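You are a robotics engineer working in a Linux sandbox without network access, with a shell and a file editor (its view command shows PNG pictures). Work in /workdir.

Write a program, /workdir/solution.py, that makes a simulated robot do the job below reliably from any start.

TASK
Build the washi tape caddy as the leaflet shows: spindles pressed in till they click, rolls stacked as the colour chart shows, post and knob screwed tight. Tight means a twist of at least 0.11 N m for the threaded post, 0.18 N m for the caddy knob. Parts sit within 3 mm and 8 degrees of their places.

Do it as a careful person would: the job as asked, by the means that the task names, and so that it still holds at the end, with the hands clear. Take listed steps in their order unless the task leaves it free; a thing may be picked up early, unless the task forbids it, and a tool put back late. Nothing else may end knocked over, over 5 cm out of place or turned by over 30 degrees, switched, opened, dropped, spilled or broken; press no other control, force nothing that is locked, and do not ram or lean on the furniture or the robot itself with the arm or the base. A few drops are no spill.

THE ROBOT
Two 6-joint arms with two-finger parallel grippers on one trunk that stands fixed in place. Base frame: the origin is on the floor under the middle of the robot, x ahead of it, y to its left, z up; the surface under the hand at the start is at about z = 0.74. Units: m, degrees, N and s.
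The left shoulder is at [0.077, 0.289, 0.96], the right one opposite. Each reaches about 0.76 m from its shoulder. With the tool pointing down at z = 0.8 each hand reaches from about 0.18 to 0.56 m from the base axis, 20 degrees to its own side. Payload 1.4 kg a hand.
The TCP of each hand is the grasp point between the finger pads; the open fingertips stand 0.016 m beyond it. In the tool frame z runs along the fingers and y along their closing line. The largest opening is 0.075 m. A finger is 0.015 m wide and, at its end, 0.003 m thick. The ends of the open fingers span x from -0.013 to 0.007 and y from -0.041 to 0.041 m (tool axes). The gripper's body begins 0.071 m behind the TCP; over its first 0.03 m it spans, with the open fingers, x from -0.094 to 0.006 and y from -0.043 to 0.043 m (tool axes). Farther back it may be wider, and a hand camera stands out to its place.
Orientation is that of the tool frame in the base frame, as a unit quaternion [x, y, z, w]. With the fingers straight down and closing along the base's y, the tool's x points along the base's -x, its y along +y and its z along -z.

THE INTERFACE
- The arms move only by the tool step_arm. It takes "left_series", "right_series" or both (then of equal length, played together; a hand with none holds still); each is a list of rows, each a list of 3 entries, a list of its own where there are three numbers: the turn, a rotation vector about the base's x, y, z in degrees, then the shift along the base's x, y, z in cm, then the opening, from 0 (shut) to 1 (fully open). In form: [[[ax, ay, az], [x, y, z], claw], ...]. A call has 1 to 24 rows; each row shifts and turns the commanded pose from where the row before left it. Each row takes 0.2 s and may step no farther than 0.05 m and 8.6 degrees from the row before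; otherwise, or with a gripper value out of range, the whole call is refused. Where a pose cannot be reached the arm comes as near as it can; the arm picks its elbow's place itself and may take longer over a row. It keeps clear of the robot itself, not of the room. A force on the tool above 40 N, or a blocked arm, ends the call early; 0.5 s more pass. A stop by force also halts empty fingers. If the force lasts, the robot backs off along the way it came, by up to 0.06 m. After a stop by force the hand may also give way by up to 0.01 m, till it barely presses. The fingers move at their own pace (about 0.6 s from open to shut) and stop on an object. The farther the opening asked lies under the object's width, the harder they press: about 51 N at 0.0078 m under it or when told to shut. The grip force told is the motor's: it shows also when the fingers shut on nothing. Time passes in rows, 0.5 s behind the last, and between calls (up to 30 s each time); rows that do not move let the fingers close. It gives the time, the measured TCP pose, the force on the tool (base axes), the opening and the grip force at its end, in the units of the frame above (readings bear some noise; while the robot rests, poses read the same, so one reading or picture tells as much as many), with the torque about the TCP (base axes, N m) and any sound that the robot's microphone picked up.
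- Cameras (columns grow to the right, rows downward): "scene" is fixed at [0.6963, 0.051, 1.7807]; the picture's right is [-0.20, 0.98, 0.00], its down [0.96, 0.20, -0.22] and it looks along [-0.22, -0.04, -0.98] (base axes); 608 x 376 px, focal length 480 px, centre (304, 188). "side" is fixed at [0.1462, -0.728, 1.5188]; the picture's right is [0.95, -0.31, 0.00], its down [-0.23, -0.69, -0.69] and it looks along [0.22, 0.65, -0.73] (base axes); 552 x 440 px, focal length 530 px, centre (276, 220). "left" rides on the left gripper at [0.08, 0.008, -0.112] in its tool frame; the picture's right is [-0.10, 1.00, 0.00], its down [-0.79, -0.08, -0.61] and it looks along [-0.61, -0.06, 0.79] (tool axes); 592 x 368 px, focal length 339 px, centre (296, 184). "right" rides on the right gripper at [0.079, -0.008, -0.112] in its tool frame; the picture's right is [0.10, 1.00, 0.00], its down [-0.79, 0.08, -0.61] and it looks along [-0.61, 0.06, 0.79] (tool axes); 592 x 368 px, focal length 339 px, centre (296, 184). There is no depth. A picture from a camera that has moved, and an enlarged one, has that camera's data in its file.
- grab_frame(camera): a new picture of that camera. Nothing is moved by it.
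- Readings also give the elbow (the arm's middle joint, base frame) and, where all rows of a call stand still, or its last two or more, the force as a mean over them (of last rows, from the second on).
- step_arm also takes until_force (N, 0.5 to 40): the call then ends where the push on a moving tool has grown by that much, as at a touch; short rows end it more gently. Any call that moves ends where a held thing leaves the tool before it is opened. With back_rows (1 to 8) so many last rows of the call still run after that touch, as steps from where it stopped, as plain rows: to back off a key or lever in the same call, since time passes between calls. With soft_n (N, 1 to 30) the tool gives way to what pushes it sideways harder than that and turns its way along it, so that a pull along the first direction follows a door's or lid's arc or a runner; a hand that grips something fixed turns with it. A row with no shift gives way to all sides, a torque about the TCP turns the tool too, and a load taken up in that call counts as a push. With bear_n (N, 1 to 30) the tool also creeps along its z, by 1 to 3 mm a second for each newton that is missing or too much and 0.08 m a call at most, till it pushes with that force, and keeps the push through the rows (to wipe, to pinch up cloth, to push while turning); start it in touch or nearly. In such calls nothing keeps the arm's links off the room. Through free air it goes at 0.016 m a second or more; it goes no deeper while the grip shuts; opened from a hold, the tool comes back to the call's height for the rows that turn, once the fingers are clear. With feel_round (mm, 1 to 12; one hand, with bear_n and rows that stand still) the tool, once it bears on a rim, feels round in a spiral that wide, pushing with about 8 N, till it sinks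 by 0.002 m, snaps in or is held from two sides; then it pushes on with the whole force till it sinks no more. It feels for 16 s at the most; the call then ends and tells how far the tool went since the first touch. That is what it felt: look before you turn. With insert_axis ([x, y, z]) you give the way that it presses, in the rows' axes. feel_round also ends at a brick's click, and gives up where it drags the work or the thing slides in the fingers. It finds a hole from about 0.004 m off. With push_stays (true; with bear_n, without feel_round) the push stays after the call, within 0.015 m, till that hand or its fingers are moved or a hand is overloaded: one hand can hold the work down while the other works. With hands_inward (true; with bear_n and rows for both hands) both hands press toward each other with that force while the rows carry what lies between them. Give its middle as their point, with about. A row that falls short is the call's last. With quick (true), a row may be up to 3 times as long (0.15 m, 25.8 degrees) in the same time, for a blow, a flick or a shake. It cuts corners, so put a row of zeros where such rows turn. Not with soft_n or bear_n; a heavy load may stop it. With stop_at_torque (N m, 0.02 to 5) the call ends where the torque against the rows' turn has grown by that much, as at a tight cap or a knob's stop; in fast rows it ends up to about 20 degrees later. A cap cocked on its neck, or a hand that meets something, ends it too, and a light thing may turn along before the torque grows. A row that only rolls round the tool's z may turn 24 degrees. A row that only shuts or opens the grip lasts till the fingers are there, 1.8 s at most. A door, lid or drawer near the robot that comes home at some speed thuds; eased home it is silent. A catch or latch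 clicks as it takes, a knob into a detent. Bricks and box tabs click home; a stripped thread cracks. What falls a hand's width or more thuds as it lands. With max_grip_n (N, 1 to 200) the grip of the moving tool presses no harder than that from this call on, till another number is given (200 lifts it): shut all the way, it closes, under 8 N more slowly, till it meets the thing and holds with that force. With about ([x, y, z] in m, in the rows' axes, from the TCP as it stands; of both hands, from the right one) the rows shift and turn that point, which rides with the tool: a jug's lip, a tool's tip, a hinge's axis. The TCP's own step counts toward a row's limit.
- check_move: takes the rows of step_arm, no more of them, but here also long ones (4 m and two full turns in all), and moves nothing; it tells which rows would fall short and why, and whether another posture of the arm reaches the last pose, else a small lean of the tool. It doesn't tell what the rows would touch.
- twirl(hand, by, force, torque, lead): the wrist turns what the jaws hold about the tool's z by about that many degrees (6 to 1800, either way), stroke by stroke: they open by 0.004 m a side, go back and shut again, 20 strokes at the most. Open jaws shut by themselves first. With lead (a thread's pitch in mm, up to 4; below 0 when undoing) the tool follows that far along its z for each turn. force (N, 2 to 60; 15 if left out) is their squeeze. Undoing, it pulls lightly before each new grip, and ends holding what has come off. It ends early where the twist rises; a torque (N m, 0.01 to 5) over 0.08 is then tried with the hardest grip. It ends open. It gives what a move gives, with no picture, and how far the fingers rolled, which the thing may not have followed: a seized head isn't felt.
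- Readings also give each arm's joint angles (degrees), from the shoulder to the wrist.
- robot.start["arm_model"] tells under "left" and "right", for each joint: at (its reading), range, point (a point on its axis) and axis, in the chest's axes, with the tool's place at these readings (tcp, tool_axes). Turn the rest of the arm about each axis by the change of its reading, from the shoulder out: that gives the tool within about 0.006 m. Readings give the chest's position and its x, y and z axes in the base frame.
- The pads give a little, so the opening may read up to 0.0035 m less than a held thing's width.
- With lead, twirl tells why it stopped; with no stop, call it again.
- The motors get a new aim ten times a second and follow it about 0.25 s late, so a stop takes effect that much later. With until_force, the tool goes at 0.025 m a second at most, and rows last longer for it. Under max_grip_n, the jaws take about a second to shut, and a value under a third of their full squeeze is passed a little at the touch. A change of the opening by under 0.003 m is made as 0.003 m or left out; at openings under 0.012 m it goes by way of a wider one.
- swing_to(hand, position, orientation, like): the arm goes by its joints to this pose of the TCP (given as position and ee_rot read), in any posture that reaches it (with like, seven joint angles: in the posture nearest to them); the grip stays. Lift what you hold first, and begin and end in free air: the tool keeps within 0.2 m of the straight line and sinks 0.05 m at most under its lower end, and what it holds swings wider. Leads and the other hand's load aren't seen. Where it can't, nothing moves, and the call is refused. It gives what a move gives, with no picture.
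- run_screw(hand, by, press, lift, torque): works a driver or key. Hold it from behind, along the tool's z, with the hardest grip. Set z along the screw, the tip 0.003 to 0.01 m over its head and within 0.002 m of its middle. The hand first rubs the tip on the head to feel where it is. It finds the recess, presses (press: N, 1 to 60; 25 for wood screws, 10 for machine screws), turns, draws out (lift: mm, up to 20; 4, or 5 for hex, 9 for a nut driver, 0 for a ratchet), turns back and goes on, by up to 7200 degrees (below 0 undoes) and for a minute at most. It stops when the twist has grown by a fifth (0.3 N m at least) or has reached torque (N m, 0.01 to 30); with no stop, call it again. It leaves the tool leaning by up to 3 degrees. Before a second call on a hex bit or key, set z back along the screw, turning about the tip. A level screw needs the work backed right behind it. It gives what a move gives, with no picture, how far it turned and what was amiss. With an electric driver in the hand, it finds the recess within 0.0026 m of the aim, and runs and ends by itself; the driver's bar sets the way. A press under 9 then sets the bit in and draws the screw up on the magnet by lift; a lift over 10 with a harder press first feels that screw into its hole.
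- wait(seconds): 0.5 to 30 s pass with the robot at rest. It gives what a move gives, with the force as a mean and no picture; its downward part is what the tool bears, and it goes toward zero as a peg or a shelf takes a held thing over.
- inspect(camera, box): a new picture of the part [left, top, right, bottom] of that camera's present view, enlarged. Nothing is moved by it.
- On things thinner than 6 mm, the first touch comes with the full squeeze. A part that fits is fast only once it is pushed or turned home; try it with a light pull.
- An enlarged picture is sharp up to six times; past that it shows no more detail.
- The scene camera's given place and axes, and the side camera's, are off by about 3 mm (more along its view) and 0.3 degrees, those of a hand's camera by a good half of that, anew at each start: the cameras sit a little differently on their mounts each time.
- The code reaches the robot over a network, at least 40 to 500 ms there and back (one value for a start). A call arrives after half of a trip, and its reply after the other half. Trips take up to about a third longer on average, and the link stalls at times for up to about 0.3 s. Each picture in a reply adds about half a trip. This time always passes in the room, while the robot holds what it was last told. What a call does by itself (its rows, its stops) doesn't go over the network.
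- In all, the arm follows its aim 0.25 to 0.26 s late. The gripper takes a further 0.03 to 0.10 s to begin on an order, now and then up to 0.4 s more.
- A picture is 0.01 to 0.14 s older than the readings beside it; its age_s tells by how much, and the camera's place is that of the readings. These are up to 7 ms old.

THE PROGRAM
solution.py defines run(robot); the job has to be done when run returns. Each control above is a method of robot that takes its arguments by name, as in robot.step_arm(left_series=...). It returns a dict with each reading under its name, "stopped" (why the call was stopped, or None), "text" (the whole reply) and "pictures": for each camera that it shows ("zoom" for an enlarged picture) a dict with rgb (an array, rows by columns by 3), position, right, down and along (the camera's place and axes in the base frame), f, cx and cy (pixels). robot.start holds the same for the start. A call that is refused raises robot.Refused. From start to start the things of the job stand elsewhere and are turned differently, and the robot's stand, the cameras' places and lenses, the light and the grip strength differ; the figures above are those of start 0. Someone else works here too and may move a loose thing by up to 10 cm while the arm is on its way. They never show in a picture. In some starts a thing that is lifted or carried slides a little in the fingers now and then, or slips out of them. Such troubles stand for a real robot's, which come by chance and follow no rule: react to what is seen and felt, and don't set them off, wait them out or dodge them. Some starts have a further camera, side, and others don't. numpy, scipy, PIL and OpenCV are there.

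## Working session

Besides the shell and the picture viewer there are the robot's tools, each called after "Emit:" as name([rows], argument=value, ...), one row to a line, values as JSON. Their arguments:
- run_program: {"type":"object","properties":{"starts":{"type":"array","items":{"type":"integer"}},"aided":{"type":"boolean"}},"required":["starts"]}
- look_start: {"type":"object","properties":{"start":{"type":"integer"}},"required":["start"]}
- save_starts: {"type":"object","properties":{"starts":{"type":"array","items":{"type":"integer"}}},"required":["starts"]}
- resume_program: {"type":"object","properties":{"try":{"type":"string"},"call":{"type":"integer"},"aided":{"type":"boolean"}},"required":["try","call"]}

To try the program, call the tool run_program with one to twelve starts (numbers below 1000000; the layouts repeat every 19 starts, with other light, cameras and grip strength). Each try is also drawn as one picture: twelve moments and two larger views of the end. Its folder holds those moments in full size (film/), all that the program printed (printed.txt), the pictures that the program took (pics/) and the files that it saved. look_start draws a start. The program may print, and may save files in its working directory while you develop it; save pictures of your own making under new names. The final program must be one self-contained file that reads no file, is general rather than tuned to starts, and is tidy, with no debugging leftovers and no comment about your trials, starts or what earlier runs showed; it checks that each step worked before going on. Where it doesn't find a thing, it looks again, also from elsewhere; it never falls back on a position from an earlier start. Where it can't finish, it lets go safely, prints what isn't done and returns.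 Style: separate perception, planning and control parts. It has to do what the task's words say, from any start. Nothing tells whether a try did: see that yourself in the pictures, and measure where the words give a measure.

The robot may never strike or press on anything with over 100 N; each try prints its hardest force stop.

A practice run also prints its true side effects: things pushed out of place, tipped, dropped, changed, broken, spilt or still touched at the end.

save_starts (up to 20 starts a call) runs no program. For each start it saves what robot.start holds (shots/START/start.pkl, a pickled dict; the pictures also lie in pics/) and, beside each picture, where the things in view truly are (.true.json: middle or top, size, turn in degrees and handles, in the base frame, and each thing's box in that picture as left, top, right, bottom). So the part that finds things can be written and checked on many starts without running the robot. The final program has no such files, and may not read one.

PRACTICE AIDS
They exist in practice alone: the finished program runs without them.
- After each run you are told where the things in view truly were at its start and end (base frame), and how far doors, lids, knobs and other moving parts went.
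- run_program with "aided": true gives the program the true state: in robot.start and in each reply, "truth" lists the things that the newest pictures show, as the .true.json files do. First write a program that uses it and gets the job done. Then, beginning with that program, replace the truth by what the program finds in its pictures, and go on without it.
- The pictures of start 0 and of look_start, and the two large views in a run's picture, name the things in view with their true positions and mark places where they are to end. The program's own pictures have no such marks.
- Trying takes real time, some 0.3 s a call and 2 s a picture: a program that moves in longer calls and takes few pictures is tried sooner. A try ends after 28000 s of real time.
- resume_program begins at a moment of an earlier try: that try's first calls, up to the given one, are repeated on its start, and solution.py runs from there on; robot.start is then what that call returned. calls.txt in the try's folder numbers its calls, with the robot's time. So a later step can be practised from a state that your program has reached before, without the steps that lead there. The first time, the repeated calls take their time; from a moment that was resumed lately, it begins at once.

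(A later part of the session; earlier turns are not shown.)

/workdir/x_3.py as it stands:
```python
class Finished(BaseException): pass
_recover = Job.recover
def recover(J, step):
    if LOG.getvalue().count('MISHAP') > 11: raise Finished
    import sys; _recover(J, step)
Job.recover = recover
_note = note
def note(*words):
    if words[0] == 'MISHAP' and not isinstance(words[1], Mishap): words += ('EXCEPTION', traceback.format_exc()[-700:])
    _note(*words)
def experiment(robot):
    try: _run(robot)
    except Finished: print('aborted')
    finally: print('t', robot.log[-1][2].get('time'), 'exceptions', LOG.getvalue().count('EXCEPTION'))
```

```bash
cd /workdir && ls && wc -l src/* && cat build.sh
```

```text
build.sh
calib1.py
calib2.py
calib3.py
calib4.py
dev.py
devlib.py
e2.py
e3.py
e4.py
lib0.py
meas.py
measure2.py
mock.py
mont.py
pics
replay.py
runs
shots
solution.py
src
start0
t_cal.py
t_cal2.py
t_cal3.py
t_fing.py
t_plan.py
t_show.py
t_spot.py
t_spot2.py
t_within.py
tmp
x_1.py
x_2.py
x_3.py
x_4.py
x_collect.py
x_dev.py
x_lib.py
    25 src/10_head.py
   459 src/20_geometry.py
    87 src/25_linkage.py
   276 src/30_fit.py
   110 src/35_spot.py
   250 src/40_survey.py
   104 src/45_calibrate.py
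   411 src/50_plan.py
   208 src/60_arm.py
   457 src/70_work.py
   147 src/80_job.py
    14 src/90_run.py
  2548 total
#!/bin/bash
# ./build.sh            final program (log lines stripped)
# ./build.sh x_3.py     program with the development harness
cd /workdir
if [ $# -gt 0 ]; then cat src/[0-9]*.py x_dev.py "$@" > solution.py
else cat src/[0-9]*.py | grep -Ev '^\s*(note|ckpt)\(' > solution.py; fi
```

```bash
cd /workdir && cat src/10_head* src/20_geometry*
```

```text
"""Builds the washi tape caddy: post, spindles, rolls, plate and knob.

The file has four parts. GEOMETRY holds the shapes of the parts and of the gripper.
PERCEPTION finds those shapes in pictures. PLANNING chooses grasps and ways.
CONTROL moves the arms, and checks each step of the leaflet before it goes on.
Poses are 4 x 4 matrices, lengths are in metres unless they are marked MM.
"""
import contextlib
import functools
import itertools

import cv2
import numpy as np
from scipy.optimize import least_squares, linear_sum_assignment
from scipy.spatial import ConvexHull
from scipy.spatial.transform import Rotation

cv2.setNumThreads(1)

MM = 0.001
DEG = np.pi / 180
X, Y, Z = np.eye(3)
HANDS = ("left", "right")


# ======================================================================================
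# GEOMETRY
# ======================================================================================

def unit(v):
    return v / np.maximum(np.linalg.norm(v, axis=-1, keepdims=True), 1e-12)


def length(v):
    return float(np.linalg.norm(v))


def turn(vector):
    """The rotation matrix of a rotation vector."""
    return cv2.Rodrigues(np.asarray(vector, float))[0]


def turn_vector(matrix):
    return Rotation.from_matrix(matrix).as_rotvec()


def turn_onto(a, b):
    """The smallest rotation that takes the direction a to the direction b."""
    axis = np.cross(a, b)
    if length(axis) < 1e-9:
        axis = np.cross(a, X if abs(a[0]) < 0.9 else Y)
    return turn(unit(axis) * angle_between(a, b))


def angle_between(a, b):
    return float(np.arctan2(length(np.cross(a, b)), a @ b))


def bearing(v):
    return float(np.arctan2(v[1], v[0]))


def heading(angle):
    return np.array([np.cos(angle), np.sin(angle), 0.0])


def wrap(angle, period=2 * np.pi):
    return (angle + period / 2) % period - period / 2


def frame(position=(0, 0, 0), rotation=None):
    pose = np.eye(4)
    pose[:3, 3] = position
    if rotation is not None:
        pose[:3, :3] = rotation
    return pose


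def inverse(pose):
    return np.linalg.inv(pose)


def apply(pose, points):
    return np.asarray(points) @ pose[:3, :3].T + pose[:3, 3]


def shifted(poses, shift):
    poses = poses.copy()
    poses[..., :3, 3] += shift
    return poses


def twist(step, pivot):
    """The motion that turns by step[:3] about the pivot and then shifts by step[3:]."""
    rotation = turn(step[:3])
    return frame(pivot - rotation @ pivot + step[3:], rotation)


def difference(goal, pose):
    """The step that takes a pose to the goal, about the pose's own origin."""
    return np.r_[turn_vector(goal[:3, :3] @ pose[:3, :3].T), goal[:3, 3] - pose[:3, 3]]


def stepped(pose, step):
    return twist(step, pose[:3, 3]) @ pose


def around(angles):
    return np.stack([np.cos(angles), np.sin(angles), np.zeros_like(angles)], -1)


def edge_rows(points, tangents, outward, polarity=0):
    """Edge points as rows: place, direction, outer side, and +1 if that side is the brighter."""
    rows = np.empty((len(points), 10))
    rows[:, 0:3], rows[:, 3:6], rows[:, 6:9], rows[:, 9] = points, tangents, outward, polarity
    return rows


def circle_rows(centre, radius, spacing, polarity=0, start=0.0, sweep=2 * np.pi):
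    count = max(int(radius * sweep / spacing), int(16 * sweep / (2 * np.pi)))
    radial = around(start + (np.arange(count) + 0.5) * sweep / count)
    return edge_rows(centre + radius * radial, np.cross(Z, radial), radial, polarity)


def line_rows(start, end, outward, spacing, polarity=0):
    count = max(int(length(end - start) / spacing), 1)
    share = (np.arange(count)[:, None] + 0.5) / count
    return edge_rows(start + share * (end - start), unit(end - start), outward, polarity)


class Shape:
    """A rigid part: the edges that a camera sees of it, and upright cylinders that fill it."""

    cylinders = np.zeros((0, 5))  # x, y, radius, bottom, top

    @property
    def middle(self):
        return Z * (self.cylinders[:, 3].min() + self.cylinders[:, 4].max()) / 2

    @property
    def extent(self):
        """The radius of a ball round the middle that holds the whole part."""
        x, y, radius, bottom, top = self.cylinders.T
        height = np.maximum(abs(bottom - self.middle[2]), abs(top - self.middle[2]))
        return float(np.hypot(np.hypot(x, y) + radius, height).max())

    @functools.cache
    def skin(self, spacing):
        """Points on the part's outside."""
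        rings = []
        for x, y, radius, bottom, top in self.cylinders:
            count = 4 * int(np.ceil(np.pi * radius / spacing / 2))
            ring = radius * around(np.arange(count) * 2 * np.pi / count)
            rings += [ring + [x, y, z] for z in np.linspace(bottom, top, 2 + int((top - bottom) / spacing))]
        return np.concatenate(rings)

    def hides(self, points, eye):
        """Which points lie behind this part for an eye; all in the part's frame."""
        x, y, radius, bottom, top = self.cylinders.T[:, :, None]
        slack = 0.4 * MM
        ray = eye - points
        px, py = points[:, 0] - x, points[:, 1] - y
        a = ray[:, 0] ** 2 + ray[:, 1] ** 2 + 1e-12
        b = px * ray[:, 0] + py * ray[:, 1]
        square = b * b - a * (px * px + py * py - (radius - slack) ** 2)
        root = np.sqrt(np.maximum(square, 0))
        rise = np.where(abs(ray[:, 2]) < 1e-9, 1e-9, ray[:, 2])
        low, high = (bottom + slack - points[:, 2]) / rise, (top - slack - points[:, 2]) / rise
        enter = np.maximum(np.maximum((-b - root) / a, np.minimum(low, high)), 0)
        leave = np.minimum(np.minimum((-b + root) / a, np.maximum(low, high)), 1)
        return ((square > 0) & (enter < leave)).any(0)

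    def gap(self, points):
        """The distance of points from the part, below zero inside it."""
        x, y, radius, bottom, top = self.cylinders.T[:, :, None]
        out = np.hypot(points[:, 0] - x, points[:, 1] - y) - radius
        over = np.maximum(bottom - points[:, 2], points[:, 2] - top)
        inside = np.minimum(np.maximum(out, over), 0)
        return (np.hypot(np.maximum(out, 0), np.maximum(over, 0)) + inside).min(0)


class Turned(Shape):
    """A part that is round about its z.

    The profile lists (radius, height, mark) in MM, from the bottom outwards and upwards.
    A corner marked "smooth" or "hollow" shows only against the background or not at all;
    a number marks a sharp one, and tells which side is brighter (0: either).
    """

    def __init__(self, name, profile, spacing, holes=()):
        self.name, self.spacing = name, spacing * MM
        self.corners = np.array([corner[:2] for corner in profile]) * MM
        self.marks = [corner[2] for corner in profile]
        slope = unit(np.diff(self.corners, axis=0))
        self.normals = np.c_[slope[:, 1], -slope[:, 0]]
        self.holes = [circle_rows(centre, radius, 1.2 * MM, 1) for centre, radius in holes]
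        self.rings = [circle_rows(Z * height, radius, self.spacing * min(1, radius / (8 * MM)))
                      if radius > 0 else None for radius, height in self.corners]
        cylinders = []
        for (r0, z0), (r1, z1) in zip(self.corners, self.corners[1:]):
            if z1 > z0:
                cuts = np.linspace(0, 1, 2 + int(abs(r1 - r0) / (2.5 * MM)))
                radii, heights = r0 + cuts * (r1 - r0), z0 + cuts * (z1 - z0)
                for radius, low, high in zip(np.minimum(radii[1:], radii[:-1]), heights, heights[1:]):
                    if cylinders and cylinders[-1][2] == radius:
                        cylinders[-1][4] = high
                    else:
                        cylinders.append([0, 0, radius, low, high])
        self.cylinders = np.array(cylinders)

    def edges(self, eye):
        rows = list(self.holes) if self.holes and eye[2] > 0 else []
        for k, (ring, mark) in enumerate(zip(self.rings, self.marks)):
            if ring is None or mark == "hollow":
                continue
            ring, sight = ring.copy(), eye - ring[:, :3]
            sides = [ring[:, 6:9] * normal[0] + Z * normal[1] for normal in self.normals[k - 1:k + 1]]
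            below, above = ((side * sight).sum(1) > 0 for side in sides)
            if mark in (0, "smooth"):
                ring[:, 6:9] = sides[0] + sides[1]
            else:
                ring[:, 9] = mark
            rows.append(ring[below != above if mark == "smooth" else below | above])
        distance, towards = np.hypot(eye[0], eye[1]), bearing(eye)
        for (r0, z0), (r1, z1) in zip(self.corners, self.corners[1:]):
            if z1 - z0 > 1.4 * MM:
                cosine = (r0 + (r1 - r0) / (z1 - z0) * (eye[2] - z0)) / max(distance, 1e-9)
                if abs(cosine) < 1:
                    for side in (-1, 1):
                        radial = heading(towards + side * np.arccos(cosine))
                        rows.append(line_rows(radial * r0 + Z * z0, radial * r1 + Z * z1, radial,
                                              min(self.spacing, 1.5 * MM)))
        return np.concatenate(rows)


class Star(Shape):
    """The three-armed plate; its origin is the middle of its lower face."""

    name, spacing = "plate", 2.5 * MM
    half_width, thickness = 16 * MM, 8 * MM

    def __init__(self):
        rim, self.holes, cylinders = [], [circle_rows(np.zeros(3), 3.85 * MM, 1.0 * MM, 1)], []
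        for k in range(3):
            along, across = heading(k * 120 * DEG), heading((k * 120 + 90) * DEG)
            tip = along * SOCKET_RADIUS
            rim.append(circle_rows(tip, self.half_width, 2.5 * MM, 0, (k * 120 - 90) * DEG, np.pi))
            for side in (across, -across):
                offset = side * self.half_width
                rim.append(line_rows(along * 11 * MM + offset, tip + offset, side, 2.5 * MM))
            self.holes.append(circle_rows(tip, 4.75 * MM, 1.2 * MM, 1))
            cylinders += [[*(tip * share)[:2], self.half_width, 0, self.thickness]
                          for share in (0.2, 0.46, 0.73, 1)]
        self.rim, self.holes = np.concatenate(rim), np.concatenate(self.holes)
        self.cylinders = np.array(cylinders)

    def edges(self, eye):
        near, far = (self.thickness, 0.0) if eye[2] > self.thickness / 2 else (0.0, self.thickness)
        face = np.concatenate([self.rim, self.holes])
        foot = self.rim[((eye - self.rim[:, :3]) * self.rim[:, 6:9]).sum(1) > 0]
        face[:, 2], foot[:, 2] = near, far
        return np.concatenate([face, foot])


class Slab(Shape):
    """A flat box, its size in MM; its origin is the middle of its upper face."""

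    def __init__(self, name, size, spacing, marks=()):
        self.name, self.size, self.spacing, self.marks = name, np.array(size) * MM, spacing * MM, list(marks)
        half = self.size * [0.5, 0.5, 0]
        self.rim = np.concatenate([line_rows(half * (out - along), half * (out + along), out, spacing * MM)
                                   for out, along in ((X, Y), (-X, Y), (Y, X), (-Y, X))])

    @property
    def middle(self):
        return -Z * self.size[2] / 2

    @property
    def extent(self):
        return length(self.size) / 2

    def skin(self, spacing):
        return np.concatenate([self.rim[:, :3], self.rim[:, :3] - Z * self.size[2]])

    def edges(self, eye):
        near = ((eye - self.rim[:, :3]) * self.rim[:, 6:9]).sum(1) > 0
        foot = self.rim[near & (self.size[2] > 0)]
        foot[:, 2] = -self.size[2]
        return np.concatenate([self.rim, foot, *self.marks])

    def hides(self, points, eye):
        ray = np.where(abs(eye - points) < 1e-9, 1e-9, eye - points)
        sides = [(self.middle + sign * (self.size / 2 - 0.4 * MM) - points) / ray for sign in (-1, 1)]
        enter, leave = np.minimum(*sides).max(1), np.maximum(*sides).min(1)
        return (np.maximum(enter, 0) < np.minimum(leave, 1)) & (self.size[2] > 0)

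    def gap(self, points):
        out = abs(points - self.middle) - self.size / 2
        return np.linalg.norm(np.maximum(out, 0), axis=-1) + np.minimum(out.max(-1), 0)


class Cluster(Shape):
    """A rough stand-in for something bulky, made of balls (x, y, z, radius)."""

    name = "arm"

    def __init__(self, balls):
        self.centres, self.radii = balls[:, None, :3], balls[:, 3:]

    @property
    def middle(self):
        return self.centres.mean(0)[0]

    @property
    def extent(self):
        return float((np.linalg.norm(self.centres - self.middle, axis=2) + self.radii).max())

    def hides(self, points, eye):
        sight = points - eye
        share = np.clip(((self.centres - eye) * sight).sum(2) / (sight ** 2).sum(1), 0, 1)
        return (np.linalg.norm(eye + share[..., None] * sight - self.centres, axis=2) < self.radii).any(0)

    def gap(self, points):
        return (np.linalg.norm(points - self.centres, axis=2) - self.radii).min(0)


TABLE_HEIGHT = 0.74
SOCKET_RADIUS = 45 * MM
SOCKETS = {"back": 0.0, "left": 120 * DEG, "right": -120 * DEG}
BASE_HEIGHT, MAT_HEIGHT = 17.5 * MM, 9 * MM
STUD_HEIGHT, POST_HEIGHT, PEG_LENGTH, ROLL_HEIGHT = 9.5 * MM, 66 * MM, 10 * MM, 15 * MM

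BASE = Turned("base", [(0, -17.5, 0), (72, -17.5, 0), (72, -2, "smooth"), (70, 0, "smooth"),
                       (3, 0, "hollow"), (3, 8, "hollow"), (2, 9.5, "hollow"), (0, 9.5, 0)], 4,
              holes=[(heading(angle) * SOCKET_RADIUS, 6.1 * MM) for angle in SOCKETS.values()])
POST = Turned("post", [(0, 0, 0), (10, 0, 0), (10, 11, 0), (10, 66, 0), (2.9, 66, "hollow"),
                       (2.9, 80.5, "hollow"), (2, 82, "smooth"), (0, 82, 0)], 1.5)
SPINDLE = Turned("spindle", [(0, -10, 0), (4.9, -10, "smooth"), (5.9, -9, "smooth"), (5.9, 0, "hollow"),
                             (11.5, 0, 0), (11.5, 63, "smooth"), (9.5, 66, "smooth"), (4, 66, "hollow"),
                             (4, 72, "smooth"), (2.8, 74, "smooth"), (0, 74, 0)], 1.5)
ROLL = Turned("roll", [(0, 0, 0), (20, 0, 0), (20, 15, 0), (13.25, 15, 1), (0, 15, 0)], 2)
KNOB = Turned("knob", [(0, 0, 0), (9, 0, 0), (9, 11, 0), (16, 17.5, "smooth"), (16, 29, "smooth"),
                       (14.5, 32, "smooth"), (8, 35, "smooth"), (0, 35.5, 0)], 1.5)
PLATE = Star()
POST_PIN = Turned("post's pin", [(0, 0, 0), (3, 0, 0), (3, 9, 0), (0, 9, 0)], 2)
PLATE_RISER = Turned("plate's riser", [(0, -8, 0), (15, -8, 0), (15, 0, 0), (0, 0, 0)], 2)
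MAT = Slab("mat", (320, 720, 9), 10)
RACK_HOLES = np.outer([-65, 0, 65], Y) * MM
RACK = Slab("rack", (36, 180, 12), 4, [circle_rows(hole, 6.5 * MM, 2 * MM, 1) for hole in RACK_HOLES])
CHART_COLUMNS = {"back": 0.0, "left": 62 * MM, "right": -62 * MM}
CHART_ROWS = np.array([-28.2, -11.6, 5.0, 21.6]) * MM
CHART = Slab("chart", (100, 190, 0), 4,
             [line_rows(Y * (y + side * 29 * MM) - X * 35 * MM, Y * (y + side * 29 * MM) + X * 12 * MM,
                        Y * side, 4 * MM, 1) for y in CHART_COLUMNS.values() for side in (-1, 1)]
             + [line_rows(np.array([-37.6, y, 0]) * MM, np.array([-37.6, y + 68, 0]) * MM, X, 4 * MM, 1)
                for y in (-90, 22)])
LEAFLET = Slab("leaflet", (330, 480, 6), 10)
BENCH = Slab("robot's bench", (240, 870, 54), 10)


class Part:
    """One thing on the table: a shape at a pose."""

    def __init__(self, shape, pose, colour=None):
        self.shape, self.pose, self.colour = shape, pose, colour

    @property
    def name(self):
        return f"{self.colour} {self.shape.name}" if self.colour else self.shape.name

    @property
    def middle(self):
        return apply(self.pose, self.shape.middle)

    @property
    def axis(self):
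        return self.pose[:3, 2]

    @property
    def face(self):
        """Points where the part shows its own colour."""
        if self.shape is ROLL:
            ring = 17.3 * MM * around(np.arange(24) * 15 * DEG)
            return apply(self.pose, ring + Z * (ROLL_HEIGHT if self.axis[2] > 0 else 0))
        return apply(self.pose, self.shape.skin(6 * MM) * 0.7 + self.shape.middle * 0.3)

    def at(self, pose):
        return Part(self.shape, pose, self.colour)

    def hides(self, points, eye):
        sight = unit(points - eye)
        near = np.linalg.norm(np.cross(self.middle - eye, sight), axis=1) < self.shape.extent
        hidden = np.zeros(len(points), bool)
        if near.any():
            local = inverse(self.pose)
            hidden[near] = self.shape.hides(apply(local, points[near]), apply(local, eye))
        return hidden

    def gap(self, points):
        return self.shape.gap(apply(inverse(self.pose), points))


def bounds(parts, margin):
    """The corners of a box round some parts."""
    skin = np.concatenate([apply(part.pose, part.shape.skin(12 * MM)) for part in parts])
    return np.array(list(itertools.product(*zip(skin.min(0) - margin, skin.max(0) + margin))))


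ROBOT_BENCH = Part(BENCH, frame([0.05, 0, 0.87]))


class Gripper:
    """The gripper at a pose and an opening, as far as it blocks a view or may touch things."""

    # Cuts through a finger in MM: tool z, rear x, front x, thickness.
    CUTS = np.array([(16, -7, 5.5, 2.7), (0, -20, 6, 5.3), (-12, -31, 6, 7.5), (-37, -60, 6, 18),
                     (-55, -94, 6, 25.5), (-71, -94, 6, 25.5)]) * MM
    FULL_OPENING = 75 * MM
    BULK = np.array([(x, y, -82, 13) for x in np.linspace(-84, -4, 5) for y in (-33, -11, 11, 33)]
                    + [(-44, 0, -115, 42), (-44, 0, -170, 52)]
                    + [(15, 0, -115, 12), (35, 0, -115, 12), (55, 0, -115, 12), (83, -6, -116, 22), (83, 6, -116, 22)]) * MM

    def __init__(self, pose, opening):
        self.pose, self.opening = pose, opening

    @staticmethod
    def hull(cuts):
        corners = [(x, y, z) for z, rear, front, thickness in cuts
                   for x in (rear, front) for y in (0, thickness)]
        return np.unique(ConvexHull(corners).equations.round(9), axis=0)

    @classmethod
    @functools.lru_cache(64)
    def balls(cls, opening):
        """Balls (x, y, z, radius) in the tool's frame that outline the whole hand."""
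        balls = []
        for z in np.array([16, 10, 2, -6, -15, -26, -38, -55]) * MM:
            rear, front, thickness = (np.interp(-z, -cls.CUTS[:, 0], cls.CUTS[:, k]) for k in (1, 2, 3))
            for x in np.linspace(rear, front, 3 if z > -20 * MM else 5):
                for side, depth in itertools.product((-1, 1), (0, thickness)):
                    balls.append((x, side * (opening / 2 + depth), z, max(-z, 0) / 40))
        return np.r_[balls, cls.BULK]

    def hides(self, points, eye):
        local = inverse(self.pose)
        points, eye = apply(local, points), apply(local, eye)
        if length(eye) < 0.16:
            share = (-0.058 - eye[2]) / np.maximum(points[:, 2] - eye[2], 1e-9)
            hidden = eye[0] + share * (points[:, 0] - eye[0]) < 0.008
        else:
            hidden = Cluster(self.BULK + [0, 0, 0, 8 * MM]).hides(points, eye)
        for side, planes in itertools.product((-1, 1), FINGER_HULLS):
            start, end = (p * [1, side, 1] - Y * self.opening / 2 for p in (eye, points))
            margin = np.where(planes[:, 1] < -0.99, 0.6 * MM, 1.5 * MM)
            height = planes[:, :3] @ start + planes[:, 3] - margin
            slope = (end - start) @ planes[:, :3].T
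            cross = -height / np.where(abs(slope) < 1e-12, 1e-12, slope)
            enter = np.where(slope < 0, cross, 0).max(1)
            hidden |= enter < np.minimum(np.where(slope >= 0, cross, 1).min(1), 1)
        return hidden


FINGER_HULLS = [Gripper.hull(Gripper.CUTS[:3]), Gripper.hull(Gripper.CUTS[2:])]


class Fingers(Shape):
    """The outline of the open fingers, as the hand's own camera sees it."""

    name = "fingers"
    middle, extent = np.zeros(3), 0.0

    def __init__(self, opening):
        self.rows = []
        for side in (-1, 1):
            inner, tip, bend, root = (np.array([x * MM, side * (opening / 2 + y * MM), z * MM]) for x, y, z in
                                      ((5.5, 0, 15.8), (5.5, 2.7, 15.8), (5.7, 7.4, -11.1), (5.9, 25.3, -54.1)))
            for start, end, outward, spacing in ((inner, tip, Z, 0.2), (tip, bend, Y * side, 1.5), (bend, root, Y * side, 2.5)):
                self.rows.append(line_rows(start + 0.12 * (end - start), end - 0.12 * (end - start),
                                           outward, spacing * MM, 1))

    def edges(self, eye):
        return np.concatenate(self.rows)
```

```bash
cd /workdir && cat src/25_linkage* src/30_fit* src/35_spot*
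```

```text
def tool_turn(yaw, lean):
    """The tool's rotation with its fingers leaning from straight down towards the bearing yaw."""
    return turn(Z * yaw) @ turn(Y * (np.pi - lean))


class Linkage:
    """One arm. Its joints are yaw, shoulder, elbow, wrist pitch, wrist side and roll."""

    SHOULDER_OUT, UPPER_ARM, FOREARM, WRIST, HAND, SIDESTEP = 0.02, 0.264, 0.2522, 0.074, 0.166, 0.044
    CRANK = 13.75 * DEG
    LOWEST = np.array([-140, -60, 36, -88, -88, -118]) * DEG
    HIGHEST = np.array([140, 115, 175, 88, 88, 118]) * DEG
    STIFFNESS = np.array([350, 340, 250, 17, 11, 10])  # N m per radian
    CAMERA, CAMERA_ROOM = np.array([0.08, 0, -0.112, 1]), 0.09

    def __init__(self, origin):
        self.origin = np.asarray(origin, float)

    def joints(self, poses):
        """The joint angles for tool poses; the arm is stretched out straight where it is too short."""
        x, z = poses[..., :3, 0], poses[..., :3, 2]
        wrist = poses[..., :3, 3] - self.HAND * z - self.SIDESTEP * x - self.origin
        yaw = np.arctan2(wrist[..., 1], wrist[..., 0])
        outward = around(yaw)
        side = np.arcsin(np.clip((z * np.cross(Z, outward)).sum(-1), -1, 1))
        pitch = np.arctan2((z * outward).sum(-1), z[..., 2]) % (2 * np.pi)
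        out = (wrist * outward).sum(-1) - self.SHOULDER_OUT - self.WRIST * np.sin(pitch)
        up = wrist[..., 2] - self.WRIST * np.cos(pitch)
        a, b = self.UPPER_ARM, self.FOREARM
        cosine = (out ** 2 + up ** 2 - a * a - b * b) / (2 * a * b)
        bend = np.arccos(np.clip(cosine, -1, 1))
        shoulder = np.arctan2(out, up) - np.arctan2(b * np.sin(bend), a + b * np.cos(bend))
        elbow = bend + self.CRANK
        unrolled = np.cos(pitch)[..., None] * outward - np.sin(pitch)[..., None] * Z
        roll = np.arctan2((x * np.cross(z, unrolled)).sum(-1), (x * unrolled).sum(-1))
        return np.stack([yaw, shoulder, elbow, pitch - shoulder - elbow, side, roll], -1)

    def bones(self, joints):
        """The places of the shoulder, the elbow and the two wrist joints."""
        yaw, shoulder, elbow, pitch = np.moveaxis(joints, -1, 0)[:4]
        outward = around(yaw)
        points = [self.origin + self.SHOULDER_OUT * outward]
        for size, slope in ((self.UPPER_ARM, shoulder), (self.FOREARM, shoulder + elbow - self.CRANK),
                            (self.WRIST, shoulder + elbow + pitch)):
            points.append(points[-1] + size * (np.sin(slope)[..., None] * outward + np.cos(slope)[..., None] * Z))
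        return np.stack(points, -2)

    def balls(self, joints):
        """Balls that outline the links."""
        bones = self.bones(joints)
        points = [bones[..., k, :] + share * (bones[..., k + 1, :] - bones[..., k, :])
                  for k, count in enumerate((6, 6, 2)) for share in np.arange(1, count + 1) / count]
        points = np.stack(points, -2)
        return np.concatenate([points, np.full(points.shape[:-1] + (1,), 0.048)], -1)

    def tool(self, joints):
        """The tool poses at joint angles."""
        outward = around(joints[..., 0])
        pitch, side, roll = joints[..., 1:4].sum(-1, keepdims=True), joints[..., 4:5], joints[..., 5:6]
        z = np.cos(side) * (np.sin(pitch) * outward + np.cos(pitch) * Z) + np.sin(side) * np.cross(Z, outward)
        unrolled = np.cos(pitch) * outward - np.sin(pitch) * Z
        x = np.cos(roll) * unrolled + np.sin(roll) * np.cross(z, unrolled)
        poses = np.zeros(joints.shape[:-1] + (4, 4))
        position = self.bones(joints)[..., 3, :] + self.HAND * z + self.SIDESTEP * x
        poses[..., :3, :] = np.stack([x, np.cross(z, x), z, position], -1)
        poses[..., 3, 3] = 1
        return poses

    def wind_up(self, joints, push):
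        """How far past these angles the soft joints have to aim for the pads to press down with push (N)."""
        nudges = 1e-4 * np.eye(7, 6, -1)
        heights = self.tool(joints[..., None, :] + nudges)[..., 2, :] @ [0, 0, 9 * MM, 1]
        return push * (heights[..., :1] - heights[..., 1:]) / 1e-4 / self.STIFFNESS

    def camera_gap(self, joints):
        """How much nearer to the upper arm the hand's camera may come."""
        shoulder, elbow = np.moveaxis(self.bones(joints), -2, 0)[:2]
        camera, upper = self.tool(joints)[..., :3, :] @ self.CAMERA - shoulder, unit(elbow - shoulder)
        along = np.clip((camera * upper).sum(-1, keepdims=True), 0, self.UPPER_ARM)
        return np.linalg.norm(camera - along * upper, axis=-1) - self.CAMERA_ROOM

    def slack(self, joints):
        """The angle that is left to the nearest limit; below zero past it or out of reach."""
        limits = np.minimum(joints - self.LOWEST, self.HIGHEST - joints).min(-1)
        return np.minimum(limits, self.camera_gap(joints) / 0.15)


# ======================================================================================
# PERCEPTION
# ======================================================================================

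class View:
    """A picture with its camera's pose. The camera's axes are right, down and along."""

    HUE_STRESS = 2.5

    def __init__(self, picture, pose=None):
        self.rgb = np.asarray(picture["rgb"])
        self.focal = picture["f"]
        self.centre = np.array([picture["cx"], picture["cy"]])
        self.size = np.array(self.rgb.shape[1::-1])
        self.pose = self.told_pose(picture) if pose is None else pose

    @staticmethod
    def told_pose(picture):
        u, _, v = np.linalg.svd(np.column_stack([picture[k] for k in ("right", "down", "along")]))
        return frame(picture["position"], u @ v)

    @property
    def eye(self):
        return self.pose[:3, 3]

    def local(self, points):
        return (np.asarray(points) - self.eye) @ self.pose[:3, :3]

    def project(self, points):
        local = self.local(points)
        return self.centre + self.focal * local[..., :2] / np.maximum(local[..., 2:], 1e-3)

    def shows(self, points, border=3):
        pixels = self.project(points)
        inside = ((pixels > border) & (pixels < self.size - border)).all(-1)
        return inside & (self.local(points)[..., 2] > 0.02)

    def slop(self, place):
        """By how much this view may differ from another camera's about a place: most of all in distance."""
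        sight = np.r_[0, 0, 0, place - self.eye]
        return spread(0.15, 0.15) + 0.015 ** 2 * np.outer(sight, sight)

    def onto_level(self, points, height):
        """Where the lines of sight through the points meet a level plane."""
        sight = points - self.eye
        return self.eye + sight * (height - self.eye[2]) / np.minimum(sight[..., 2:], -1e-6)

    def tones(self, pixels, blur):
        """The picture at these pixels in logarithms, so that an edge counts the same in light and shade.

        Hue is stressed over brightness: pale wood differs from the mat mostly in hue.
        """
        flat = pixels.reshape(-1, 2)
        low = np.clip(flat.min(0) - 3 * blur - 2, 0, self.size - 2).astype(int)
        high = np.clip(flat.max(0) + 3 * blur + 2, low + 2, self.size).astype(int)
        cut = self.rgb[low[1]:high[1], low[0]:high[0]].astype(np.float32)
        logs = np.log(sample(cv2.GaussianBlur(cut, (0, 0), blur), pixels - low) + 25)
        return cv2.transform(logs, self.HUE_STRESS * np.eye(3) + (1 - self.HUE_STRESS) / 3)

    def colours(self, points):
        return sample(self.rgb, self.project(points)[None])[0].astype(float)


def sample(image, pixels):
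    pixels = (pixels - 0.5).astype(np.float32)
    return cv2.remap(image, pixels[..., 0], pixels[..., 1], cv2.INTER_LINEAR,
                     borderMode=cv2.BORDER_REPLICATE)


def visible_edges(parts, eye, blockers=()):
    """The edge rows of the parts in the world, without those that something hides."""
    found = []
    for part in parts:
        rows = part.shape.edges(apply(inverse(part.pose), eye))
        rows[:, :9] = (rows[:, :9].reshape(-1, 3) @ part.pose[:3, :3].T).reshape(-1, 9)
        rows[:, :3] += part.pose[:3, 3]
        found.append(rows)
    rows = np.concatenate(found)
    for blocker in (*parts, *blockers):
        rows = rows[~blocker.hides(rows[:, :3], eye)]
    return rows


def picture_normals(view, rows):
    """Each edge point's pixel, and the direction across the edge to its outer side."""
    pixels = view.project(rows[:, :3])
    along = unit(view.project(rows[:, :3] + 1e-4 * rows[:, 3:6]) - pixels)
    normals = np.c_[along[:, 1], -along[:, 0]]
    outward = view.project(rows[:, :3] + 1e-4 * rows[:, 6:9]) - pixels
    return pixels, normals * np.where((normals * outward).sum(1) < 0, -1, 1)[:, None]


class EdgeSearch:
    """Looks across each expected edge of one view for the edges that are really there."""

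    STEPS = 12
    CLEAR_CONTRAST = 0.12

    def __init__(self, view, rows, reach):
        self.view, self.points = view, rows[:, :3]
        pixels, self.normals = picture_normals(view, rows)
        self.scale = view.focal / view.local(self.points)[:, 2]
        self.span = max(reach * float(np.median(self.scale)), 2.5)
        step = self.span / self.STEPS
        blur = max(0.7 * step, 0.8)
        gap = max(int(round(blur / step)), 1)
        offsets = np.arange(-self.STEPS - gap - 1, self.STEPS + gap + 2) * step
        lines = pixels[:, None] + offsets[None, :, None] * self.normals[:, None]
        sideways = 1.5 * blur * np.c_[-self.normals[:, 1], self.normals[:, 0]][:, None]
        before, centre, after = np.split(view.tones(np.concatenate([lines - sideways, lines, lines + sideways]), blur), 3)
        profile = (before + centre + after) / 3
        change = (profile[:, 2 * gap:] - profile[:, :-2 * gap]) * blur / (gap * step)
        strength = np.linalg.norm(change, axis=2)
        strength *= np.where(change.sum(2) * rows[:, 9:] < 0, 0.3, 1)
        askew = np.linalg.norm(after - before, axis=2)[:, gap + 1:-gap - 1] / 1.5
        low, mid, high = strength[:, :-2], strength[:, 1:-1], strength[:, 2:]
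        peak = (mid > low) & (mid >= high)
        fraction = np.where(peak, (high - low) / np.maximum(2 * (2 * mid - low - high), 1e-9), 0)
        self.offsets = offsets[gap + 1:-gap - 1] + fraction * step
        clear = mid ** 2 / (mid ** 2 + self.CLEAR_CONTRAST ** 2 + 2 * askew ** 2)
        self.merits = peak * clear * np.sqrt(mid / (mid.max(1, keepdims=True) + 1e-9))
        self.pixels = pixels

    def match(self, motion, softness):
        """For the points after a motion: how far each is from its best edge, and that edge's merit."""
        points = apply(motion, self.points)
        moved = ((self.view.project(points) - self.pixels) * self.normals).sum(1)
        misses = self.offsets - moved[:, None]
        width = max(softness * self.span, 0.7)
        merits = self.merits / (1 + (misses / width) ** 2) ** 2
        best = np.arange(len(points)), merits.argmax(1)
        return points, misses[best] / self.scale, merits[best]

    def slopes(self, points, pivot):
        """How each point moves across its edge, per turn about the pivot and per shift."""
        local = self.view.local(points)
        inward = -(self.normals * local[:, :2]).sum(1) / local[:, 2]
        across = np.c_[self.normals, inward] @ self.view.pose[:3, :3].T
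        return np.c_[np.cross(points - pivot, across), across]


class Fit:
    """The motion that lays some parts onto their edges in the views, and how well it does."""

    def __init__(self, motion, pivot, covariance, support, seen):
        self.motion, self.pivot, self.covariance = motion, pivot, covariance
        self.support, self.seen = support, seen

    @property
    def merit(self):
        """For choosing between fits: how far the support is from being chance."""
        return (self.support - EdgeMap.CHANCE) * np.sqrt(self.seen)


def spread(turns, shifts, axes=None):
    """A covariance of turns (degrees) and shifts (MM), about and along the columns of axes."""
    sigma = np.r_[np.broadcast_to(turns, 3) * DEG, np.broadcast_to(shifts, 3) * MM]
    axes = np.kron(np.eye(2), np.eye(3) if axes is None else axes)
    return axes @ np.diag(sigma ** 2) @ axes.T


def fit_edges(parts, views, pivot, doubt, reach, blockers=(), start=None):
    """Moves the parts together till their edges lie on those of the pictures.

    doubt is the covariance of that motion beforehand, reach how far off an edge may be.
    Where the views come from different cameras, each may see the parts a little aside.
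    """
    weight, step = np.linalg.inv(doubt), np.zeros(6) if start is None else np.array(start, float)
    eyes = [view.eye.tobytes() for view in views]
    slops, asides = [view.slop(pivot) * (len(set(eyes)) > 1) for view in views], np.zeros((len(views), 6))
    reaches = [reach]
    while reaches[-1] > 0.9 * MM:
        reaches.append(reaches[-1] / 2)
    for reach in reaches:
        searches, sights = {}, {}
        for k, (view, eye) in enumerate(zip(views, eyes)):
            motion = twist(step + asides[k], pivot)
            if eye not in sights:
                sights[eye] = visible_edges([part.at(motion @ part.pose) for part in parts], view.eye, blockers)
            rows = sights[eye][view.shows(sights[eye][:, :3])]
            if len(rows) > 4:
                searches[k] = EdgeSearch(view, rows, reach), inverse(motion)
        if not searches:
            return Fit(twist(step, pivot), pivot, doubt, 0.0, 0)
        seen = sum(len(search.points) for search, _ in searches.values())
        for softness in (0.6, 0.45, 0.3, 0.3):
            normals, pulls, support = np.zeros((len(views), 6, 6)), np.zeros((len(views), 6)), 0.0
            for k, (search, origin) in searches.items():
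                points, misses, merits = search.match(twist(step + asides[k], pivot) @ origin, softness)
                slopes = search.slopes(points, pivot + step[3:])
                noise = (0.08 * MM) ** 2 + (0.35 / search.scale) ** 2 + (0.12 * reach) ** 2
                weighted = slopes.T * merits / noise * min(1, 60 / seen)
                trust = np.linalg.inv(np.eye(6) + weighted @ slopes @ slops[k])
                normals[k], pulls[k] = trust @ weighted @ slopes, trust @ weighted @ (misses + slopes @ asides[k])
                support += np.minimum(2 * merits, 1).sum() / seen
            covariance = np.linalg.inv(weight + normals.sum(0))
            change = covariance @ (pulls.sum(0) - weight @ step)
            step, asides = step + change, np.einsum("kij,kj->ki", slops, pulls - normals @ change)
    return Fit(twist(step, pivot), pivot + step[3:], covariance, support, seen)


def edge_field(tones, faint):
    """Each pixel's edge as a complex number: near 1 in size if clear, its angle twice the normal's."""
    slope = cv2.Sobel(tones, cv2.CV_32F, 0, 1) / 8 + 1j * cv2.Sobel(tones, cv2.CV_32F, 1, 0) / 8
    return ((slope ** 2).sum(2) / ((abs(slope) ** 2).sum(2) + faint ** 2)).astype(np.complex64)


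def thinned(rows, count):
    return rows[np.linspace(0, len(rows) - 1, min(len(rows), count)).astype(int)]


class EdgeMap:
    """The edges of one view at a coarse grain, for trying very many poses of some parts."""

    CHANCE = 0.15

    def __init__(self, view, place, grain, blockers):
        """What the blockers hide of things as far away as place is left out."""
        depth = view.local(place)[2]
        self.view, self.stride = view, max(grain * view.focal / depth, 1.0)
        spots = np.stack(np.meshgrid(*(np.arange(self.stride / 2, side, self.stride) for side in view.size)), -1)
        coarse = spots[::2, ::2]
        points = apply(view.pose, depth * np.dstack([(coarse - view.centre) / view.focal, np.ones(coarse.shape[:2])]))
        hidden = np.zeros(coarse.shape[:2], bool)
        for blocker in blockers:
            hidden |= blocker.hides(points.reshape(-1, 3), view.eye).reshape(hidden.shape)
        shown = ~np.kron(hidden, np.ones((2, 2), bool))[:len(spots), :spots.shape[1]]
        self.shown = np.pad(shown, 1)
        self.field = np.pad(edge_field(view.tones(spots, 1.1 * self.stride), 0.04) * shown, 1)

    def scores(self, parts, motions):
        """For each of some small motions of the parts, how many of their edge points meet an edge."""
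        rows = thinned(visible_edges(parts, self.view.eye), 300)
        _, normals = picture_normals(self.view, rows)
        moves = (inverse(self.view.pose) @ motions).astype(np.float32)
        local = moves[:, :3, :3] @ rows[:, :3].T.astype(np.float32) + moves[:, :3, 3:]
        pixels = self.view.focal * local[:, :2] / np.maximum(local[:, 2:], 1e-3) + self.view.centre[:, None]
        column, row = (np.clip(pixels[:, k] / self.stride + 1, 0, self.field.shape[1 - k] - 1).astype(int) for k in (0, 1))
        weights = ((normals[:, 1] - 1j * normals[:, 0]) ** 2).astype(np.complex64)
        return (self.field[row, column] @ weights).real - self.CHANCE * self.shown[row, column].sum(1)


def shifts_within(reach, step, *axes):
    """A grid of shifts along some axes, as motions."""
    counts = np.arange(-round(reach / step), round(reach / step) + 1)
    shifts = np.array(list(itertools.product(counts * step, repeat=len(axes)))) @ np.array(axes)
    motions = np.tile(np.eye(4), (len(shifts), 1, 1))
    motions[:, :3, 3] = shifts
    return motions[np.linalg.norm(shifts, axis=1) < reach + step / 2]


def turns_within(reach, step, axis, pivot):
    """Turns about one axis through a pivot, as motions."""
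    counts = np.arange(-round(reach / step), round(reach / step) + 1)
    return [twist(np.r_[axis * count * step, 0, 0, 0], pivot) for count in counts]


def seek_edges(parts, views, pivot, doubt, grain, blockers, shifts, turns=(np.eye(4),)):
    """Like fit_edges, for parts that may be off by any of the turns and then any of the shifts."""
    maps = [EdgeMap(view, pivot, grain, blockers) for view in views]
    scores = np.array([sum(edges.scores([part.at(motion @ part.pose) for part in parts], shifts) for edges in maps)
                       for motion in turns])
    marks = bounds(parts, 0.0)
    places = np.array([shifts[:, :3, :3] @ apply(motion, marks).T + shifts[:, :3, 3:] for motion in turns])
    fits, least = [], scores.max() - 0.4 * abs(scores.max())
    while len(fits) < 3 and scores.max() >= least:
        best = np.unravel_index(scores.argmax(), scores.shape)
        scores[np.linalg.norm(places - places[best], axis=2).max(-1) < 3.5 * grain] = -np.inf
        motion = shifts[best[1]] @ turns[best[0]]
        fit = fit_edges([part.at(motion @ part.pose) for part in parts], views, apply(motion, pivot), doubt,
                        2 * grain, blockers)
        fit.motion = fit.motion @ motion
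        fits.append(fit)
    return max(fits, key=lambda fit: fit.merit)


class TopView:
    """Views from one eye laid out on the level of the mat, where a part looks alike wherever it is."""

    LEVEL = TABLE_HEIGHT + MAT_HEIGHT

    def __init__(self, views, region, cell, border):
        self.eye, self.onto_level, self.cell = views[0].eye, views[0].onto_level, cell
        self.low, self.high = np.array(region)
        self.origin = self.low - border
        axes = [np.arange(start, end, cell) for start, end in zip(self.origin, self.high + border)]
        grid = np.stack(np.meshgrid(*axes, [self.LEVEL], indexing="ij"), -1)[:, :, 0].astype(np.float32)
        self.grid, self.hues = grid, np.zeros(grid.shape[:2] + (2,), np.float32)
        self.field, self.shown = np.zeros(grid.shape[:2], np.complex64), np.zeros(grid.shape[:2], bool)
        for view in views:
            shown = view.shows(grid, 0)
            if shown.any():
                cut = tuple(slice(index.min(), index.max() + 1) for index in np.nonzero(shown))
                scale = view.focal / np.median(view.local(grid[shown])[:, 2])
                tones = view.tones(view.project(grid[cut]), max(0.5 * cell * scale, 0.6))
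                tones = cv2.GaussianBlur(tones, (0, 0), 0.8)
                self.field[shown], self.shown[shown] = edge_field(tones, 0.04)[shown[cut]], True
                self.hues[shown] = -np.diff(tones[shown[cut]]) / view.HUE_STRESS

    def blank(self, blockers):
        """Leaves out what lies behind these things."""
        coarse = self.grid[::4, ::4].reshape(-1, 3).astype(float)
        hidden = np.any([blocker.hides(coarse, self.eye) for blocker in blockers], axis=0)
        hidden = cv2.resize(hidden.reshape(self.grid[::4, ::4].shape[:2]).astype(np.uint8), None, fx=4, fy=4)
        self.shown &= hidden[:self.shown.shape[0], :self.shown.shape[1]] == 0
        self.field *= self.shown

    def paleness(self, mat):
        """How much each cell has the hue of pale wood, judged against the hue of the mat."""
        coarse = (slice(None, None, 4),) * 2
        on_mat = self.shown[coarse] & (mat.gap(self.grid[coarse].reshape(-1, 3)) < MM).reshape(self.shown[coarse].shape)
        neutral = np.median(self.hues[coarse][on_mat if on_mat.sum() > 50 else self.shown[coarse]], axis=0)
        misses = (self.hues - neutral - np.float32([0.10, 0.19])) / np.float32([0.07, 0.15])
        return 1 / (1 + (misses ** 2).sum(2) ** 2)

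    def erase(self, parts):
        """Blanks the edges of known parts, so that they are not taken for others."""
        known = np.zeros(self.field.shape, np.uint8)
        for part in parts:
            rows = visible_edges([part], self.eye)
            for stretch in np.linspace(-0.5, 0.5, 5) * part.shape.spacing:
                cells = self.cells(rows[:, :3] + stretch * rows[:, 3:6])
                known[tuple(cells[((cells >= 0) & (cells < known.shape)).all(1)].T)] = 1
        self.field[cv2.dilate(known, np.ones((3, 3), np.uint8)) > 0] = 0

    def cells(self, points):
        return np.round((self.onto_level(points, self.LEVEL)[:, :2] - self.origin) / self.cell).astype(int)

    def matches(self, parts, patch, likeness=None):
        """The likeliest places for parts that are posed over the origin, as (score, part), best first.

        likeness tells how well each cell's colour suits the parts.
        """
        found = []
        counts = np.maximum(np.round((self.high - self.low) / patch), 1).astype(int)
        size = (self.high - self.low) / counts
        reach = np.ceil(size / self.cell / 2).astype(int) + 1
        for index in np.ndindex(*counts):
            centre = np.round((self.low + size * (np.array(index) + 0.5) - self.origin) / self.cell).astype(int)
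            if self.shown[tuple(slice(c - r, c + r) for c, r in zip(centre, reach))].any():
                place = np.r_[self.origin + centre * self.cell, self.LEVEL]
                for part in parts:
                    shift = self.onto_level(place, part.middle[2]) - part.middle
                    found += self.peaks(part.at(shifted(part.pose, shift)), place, reach, likeness)
        return sorted(found, key=lambda match: -match[0])

    def swept(self, layer, points, weights, reach):
        """The weighted sum of a layer under the points, for every shift of them within reach."""
        total = np.zeros(2 * reach + 1, layer.dtype)
        for (row, column), weight in zip(self.cells(points) - reach, weights.astype(layer.dtype)):
            window = layer[row:row + total.shape[0], column:column + total.shape[1]]
            if window.shape == total.shape:
                total += weight * window
        return total.real / len(points)

    def peaks(self, part, place, reach, likeness):
        rows = thinned(visible_edges([part], self.eye), 90)
        along = unit(self.onto_level(rows[:, :3] + 1e-4 * rows[:, 3:6], self.LEVEL)
                     - self.onto_level(rows[:, :3], self.LEVEL))
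        weights = -(along[:, 0] - 1j * along[:, 1]) ** 2
        spots = self.onto_level(rows[:, :3], self.LEVEL)[:, :2]
        spots -= spots.mean(0)
        one_side = spots @ np.linalg.svd(spots, full_matrices=False)[2][1] > 0
        halves = [self.swept(self.field, rows[side, :3], weights[side], reach) for side in (one_side, ~one_side)]
        scores = (halves[0] + halves[1] + 2 * np.minimum(*halves)) / 4
        if likeness is not None:
            face = thinned(part.face, 23)
            scores *= self.swept(likeness, face, np.ones(len(face)), reach)
        tops = np.argwhere((scores == cv2.dilate(scores, np.ones((9, 9)))) & (scores > 0.1))
        found = []
        for top in sorted(tops, key=lambda top: -scores[tuple(top)])[:6]:
            middle = self.onto_level(place + np.r_[(top - reach) * self.cell, 0], part.middle[2])
            found.append((scores[tuple(top)], part.at(shifted(part.pose, middle - part.middle))))
        return found


def resting_poses(shape, tilt, turns=1, sweep=360, rise=0.0):
    """A shape's poses at a tilt (degrees), on the mat's level, with its middle over the origin."""
    poses = []
    for angle in np.arange(turns) * sweep / turns:
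        rotation = turn(Z * angle * DEG) @ turn(Y * tilt * DEG)
        middle, lowest = rotation @ shape.middle, (shape.skin(3 * MM) @ rotation[2]).min()
        poses.append(frame([-middle[0], -middle[1], TopView.LEVEL + rise - lowest], rotation))
    return poses
```

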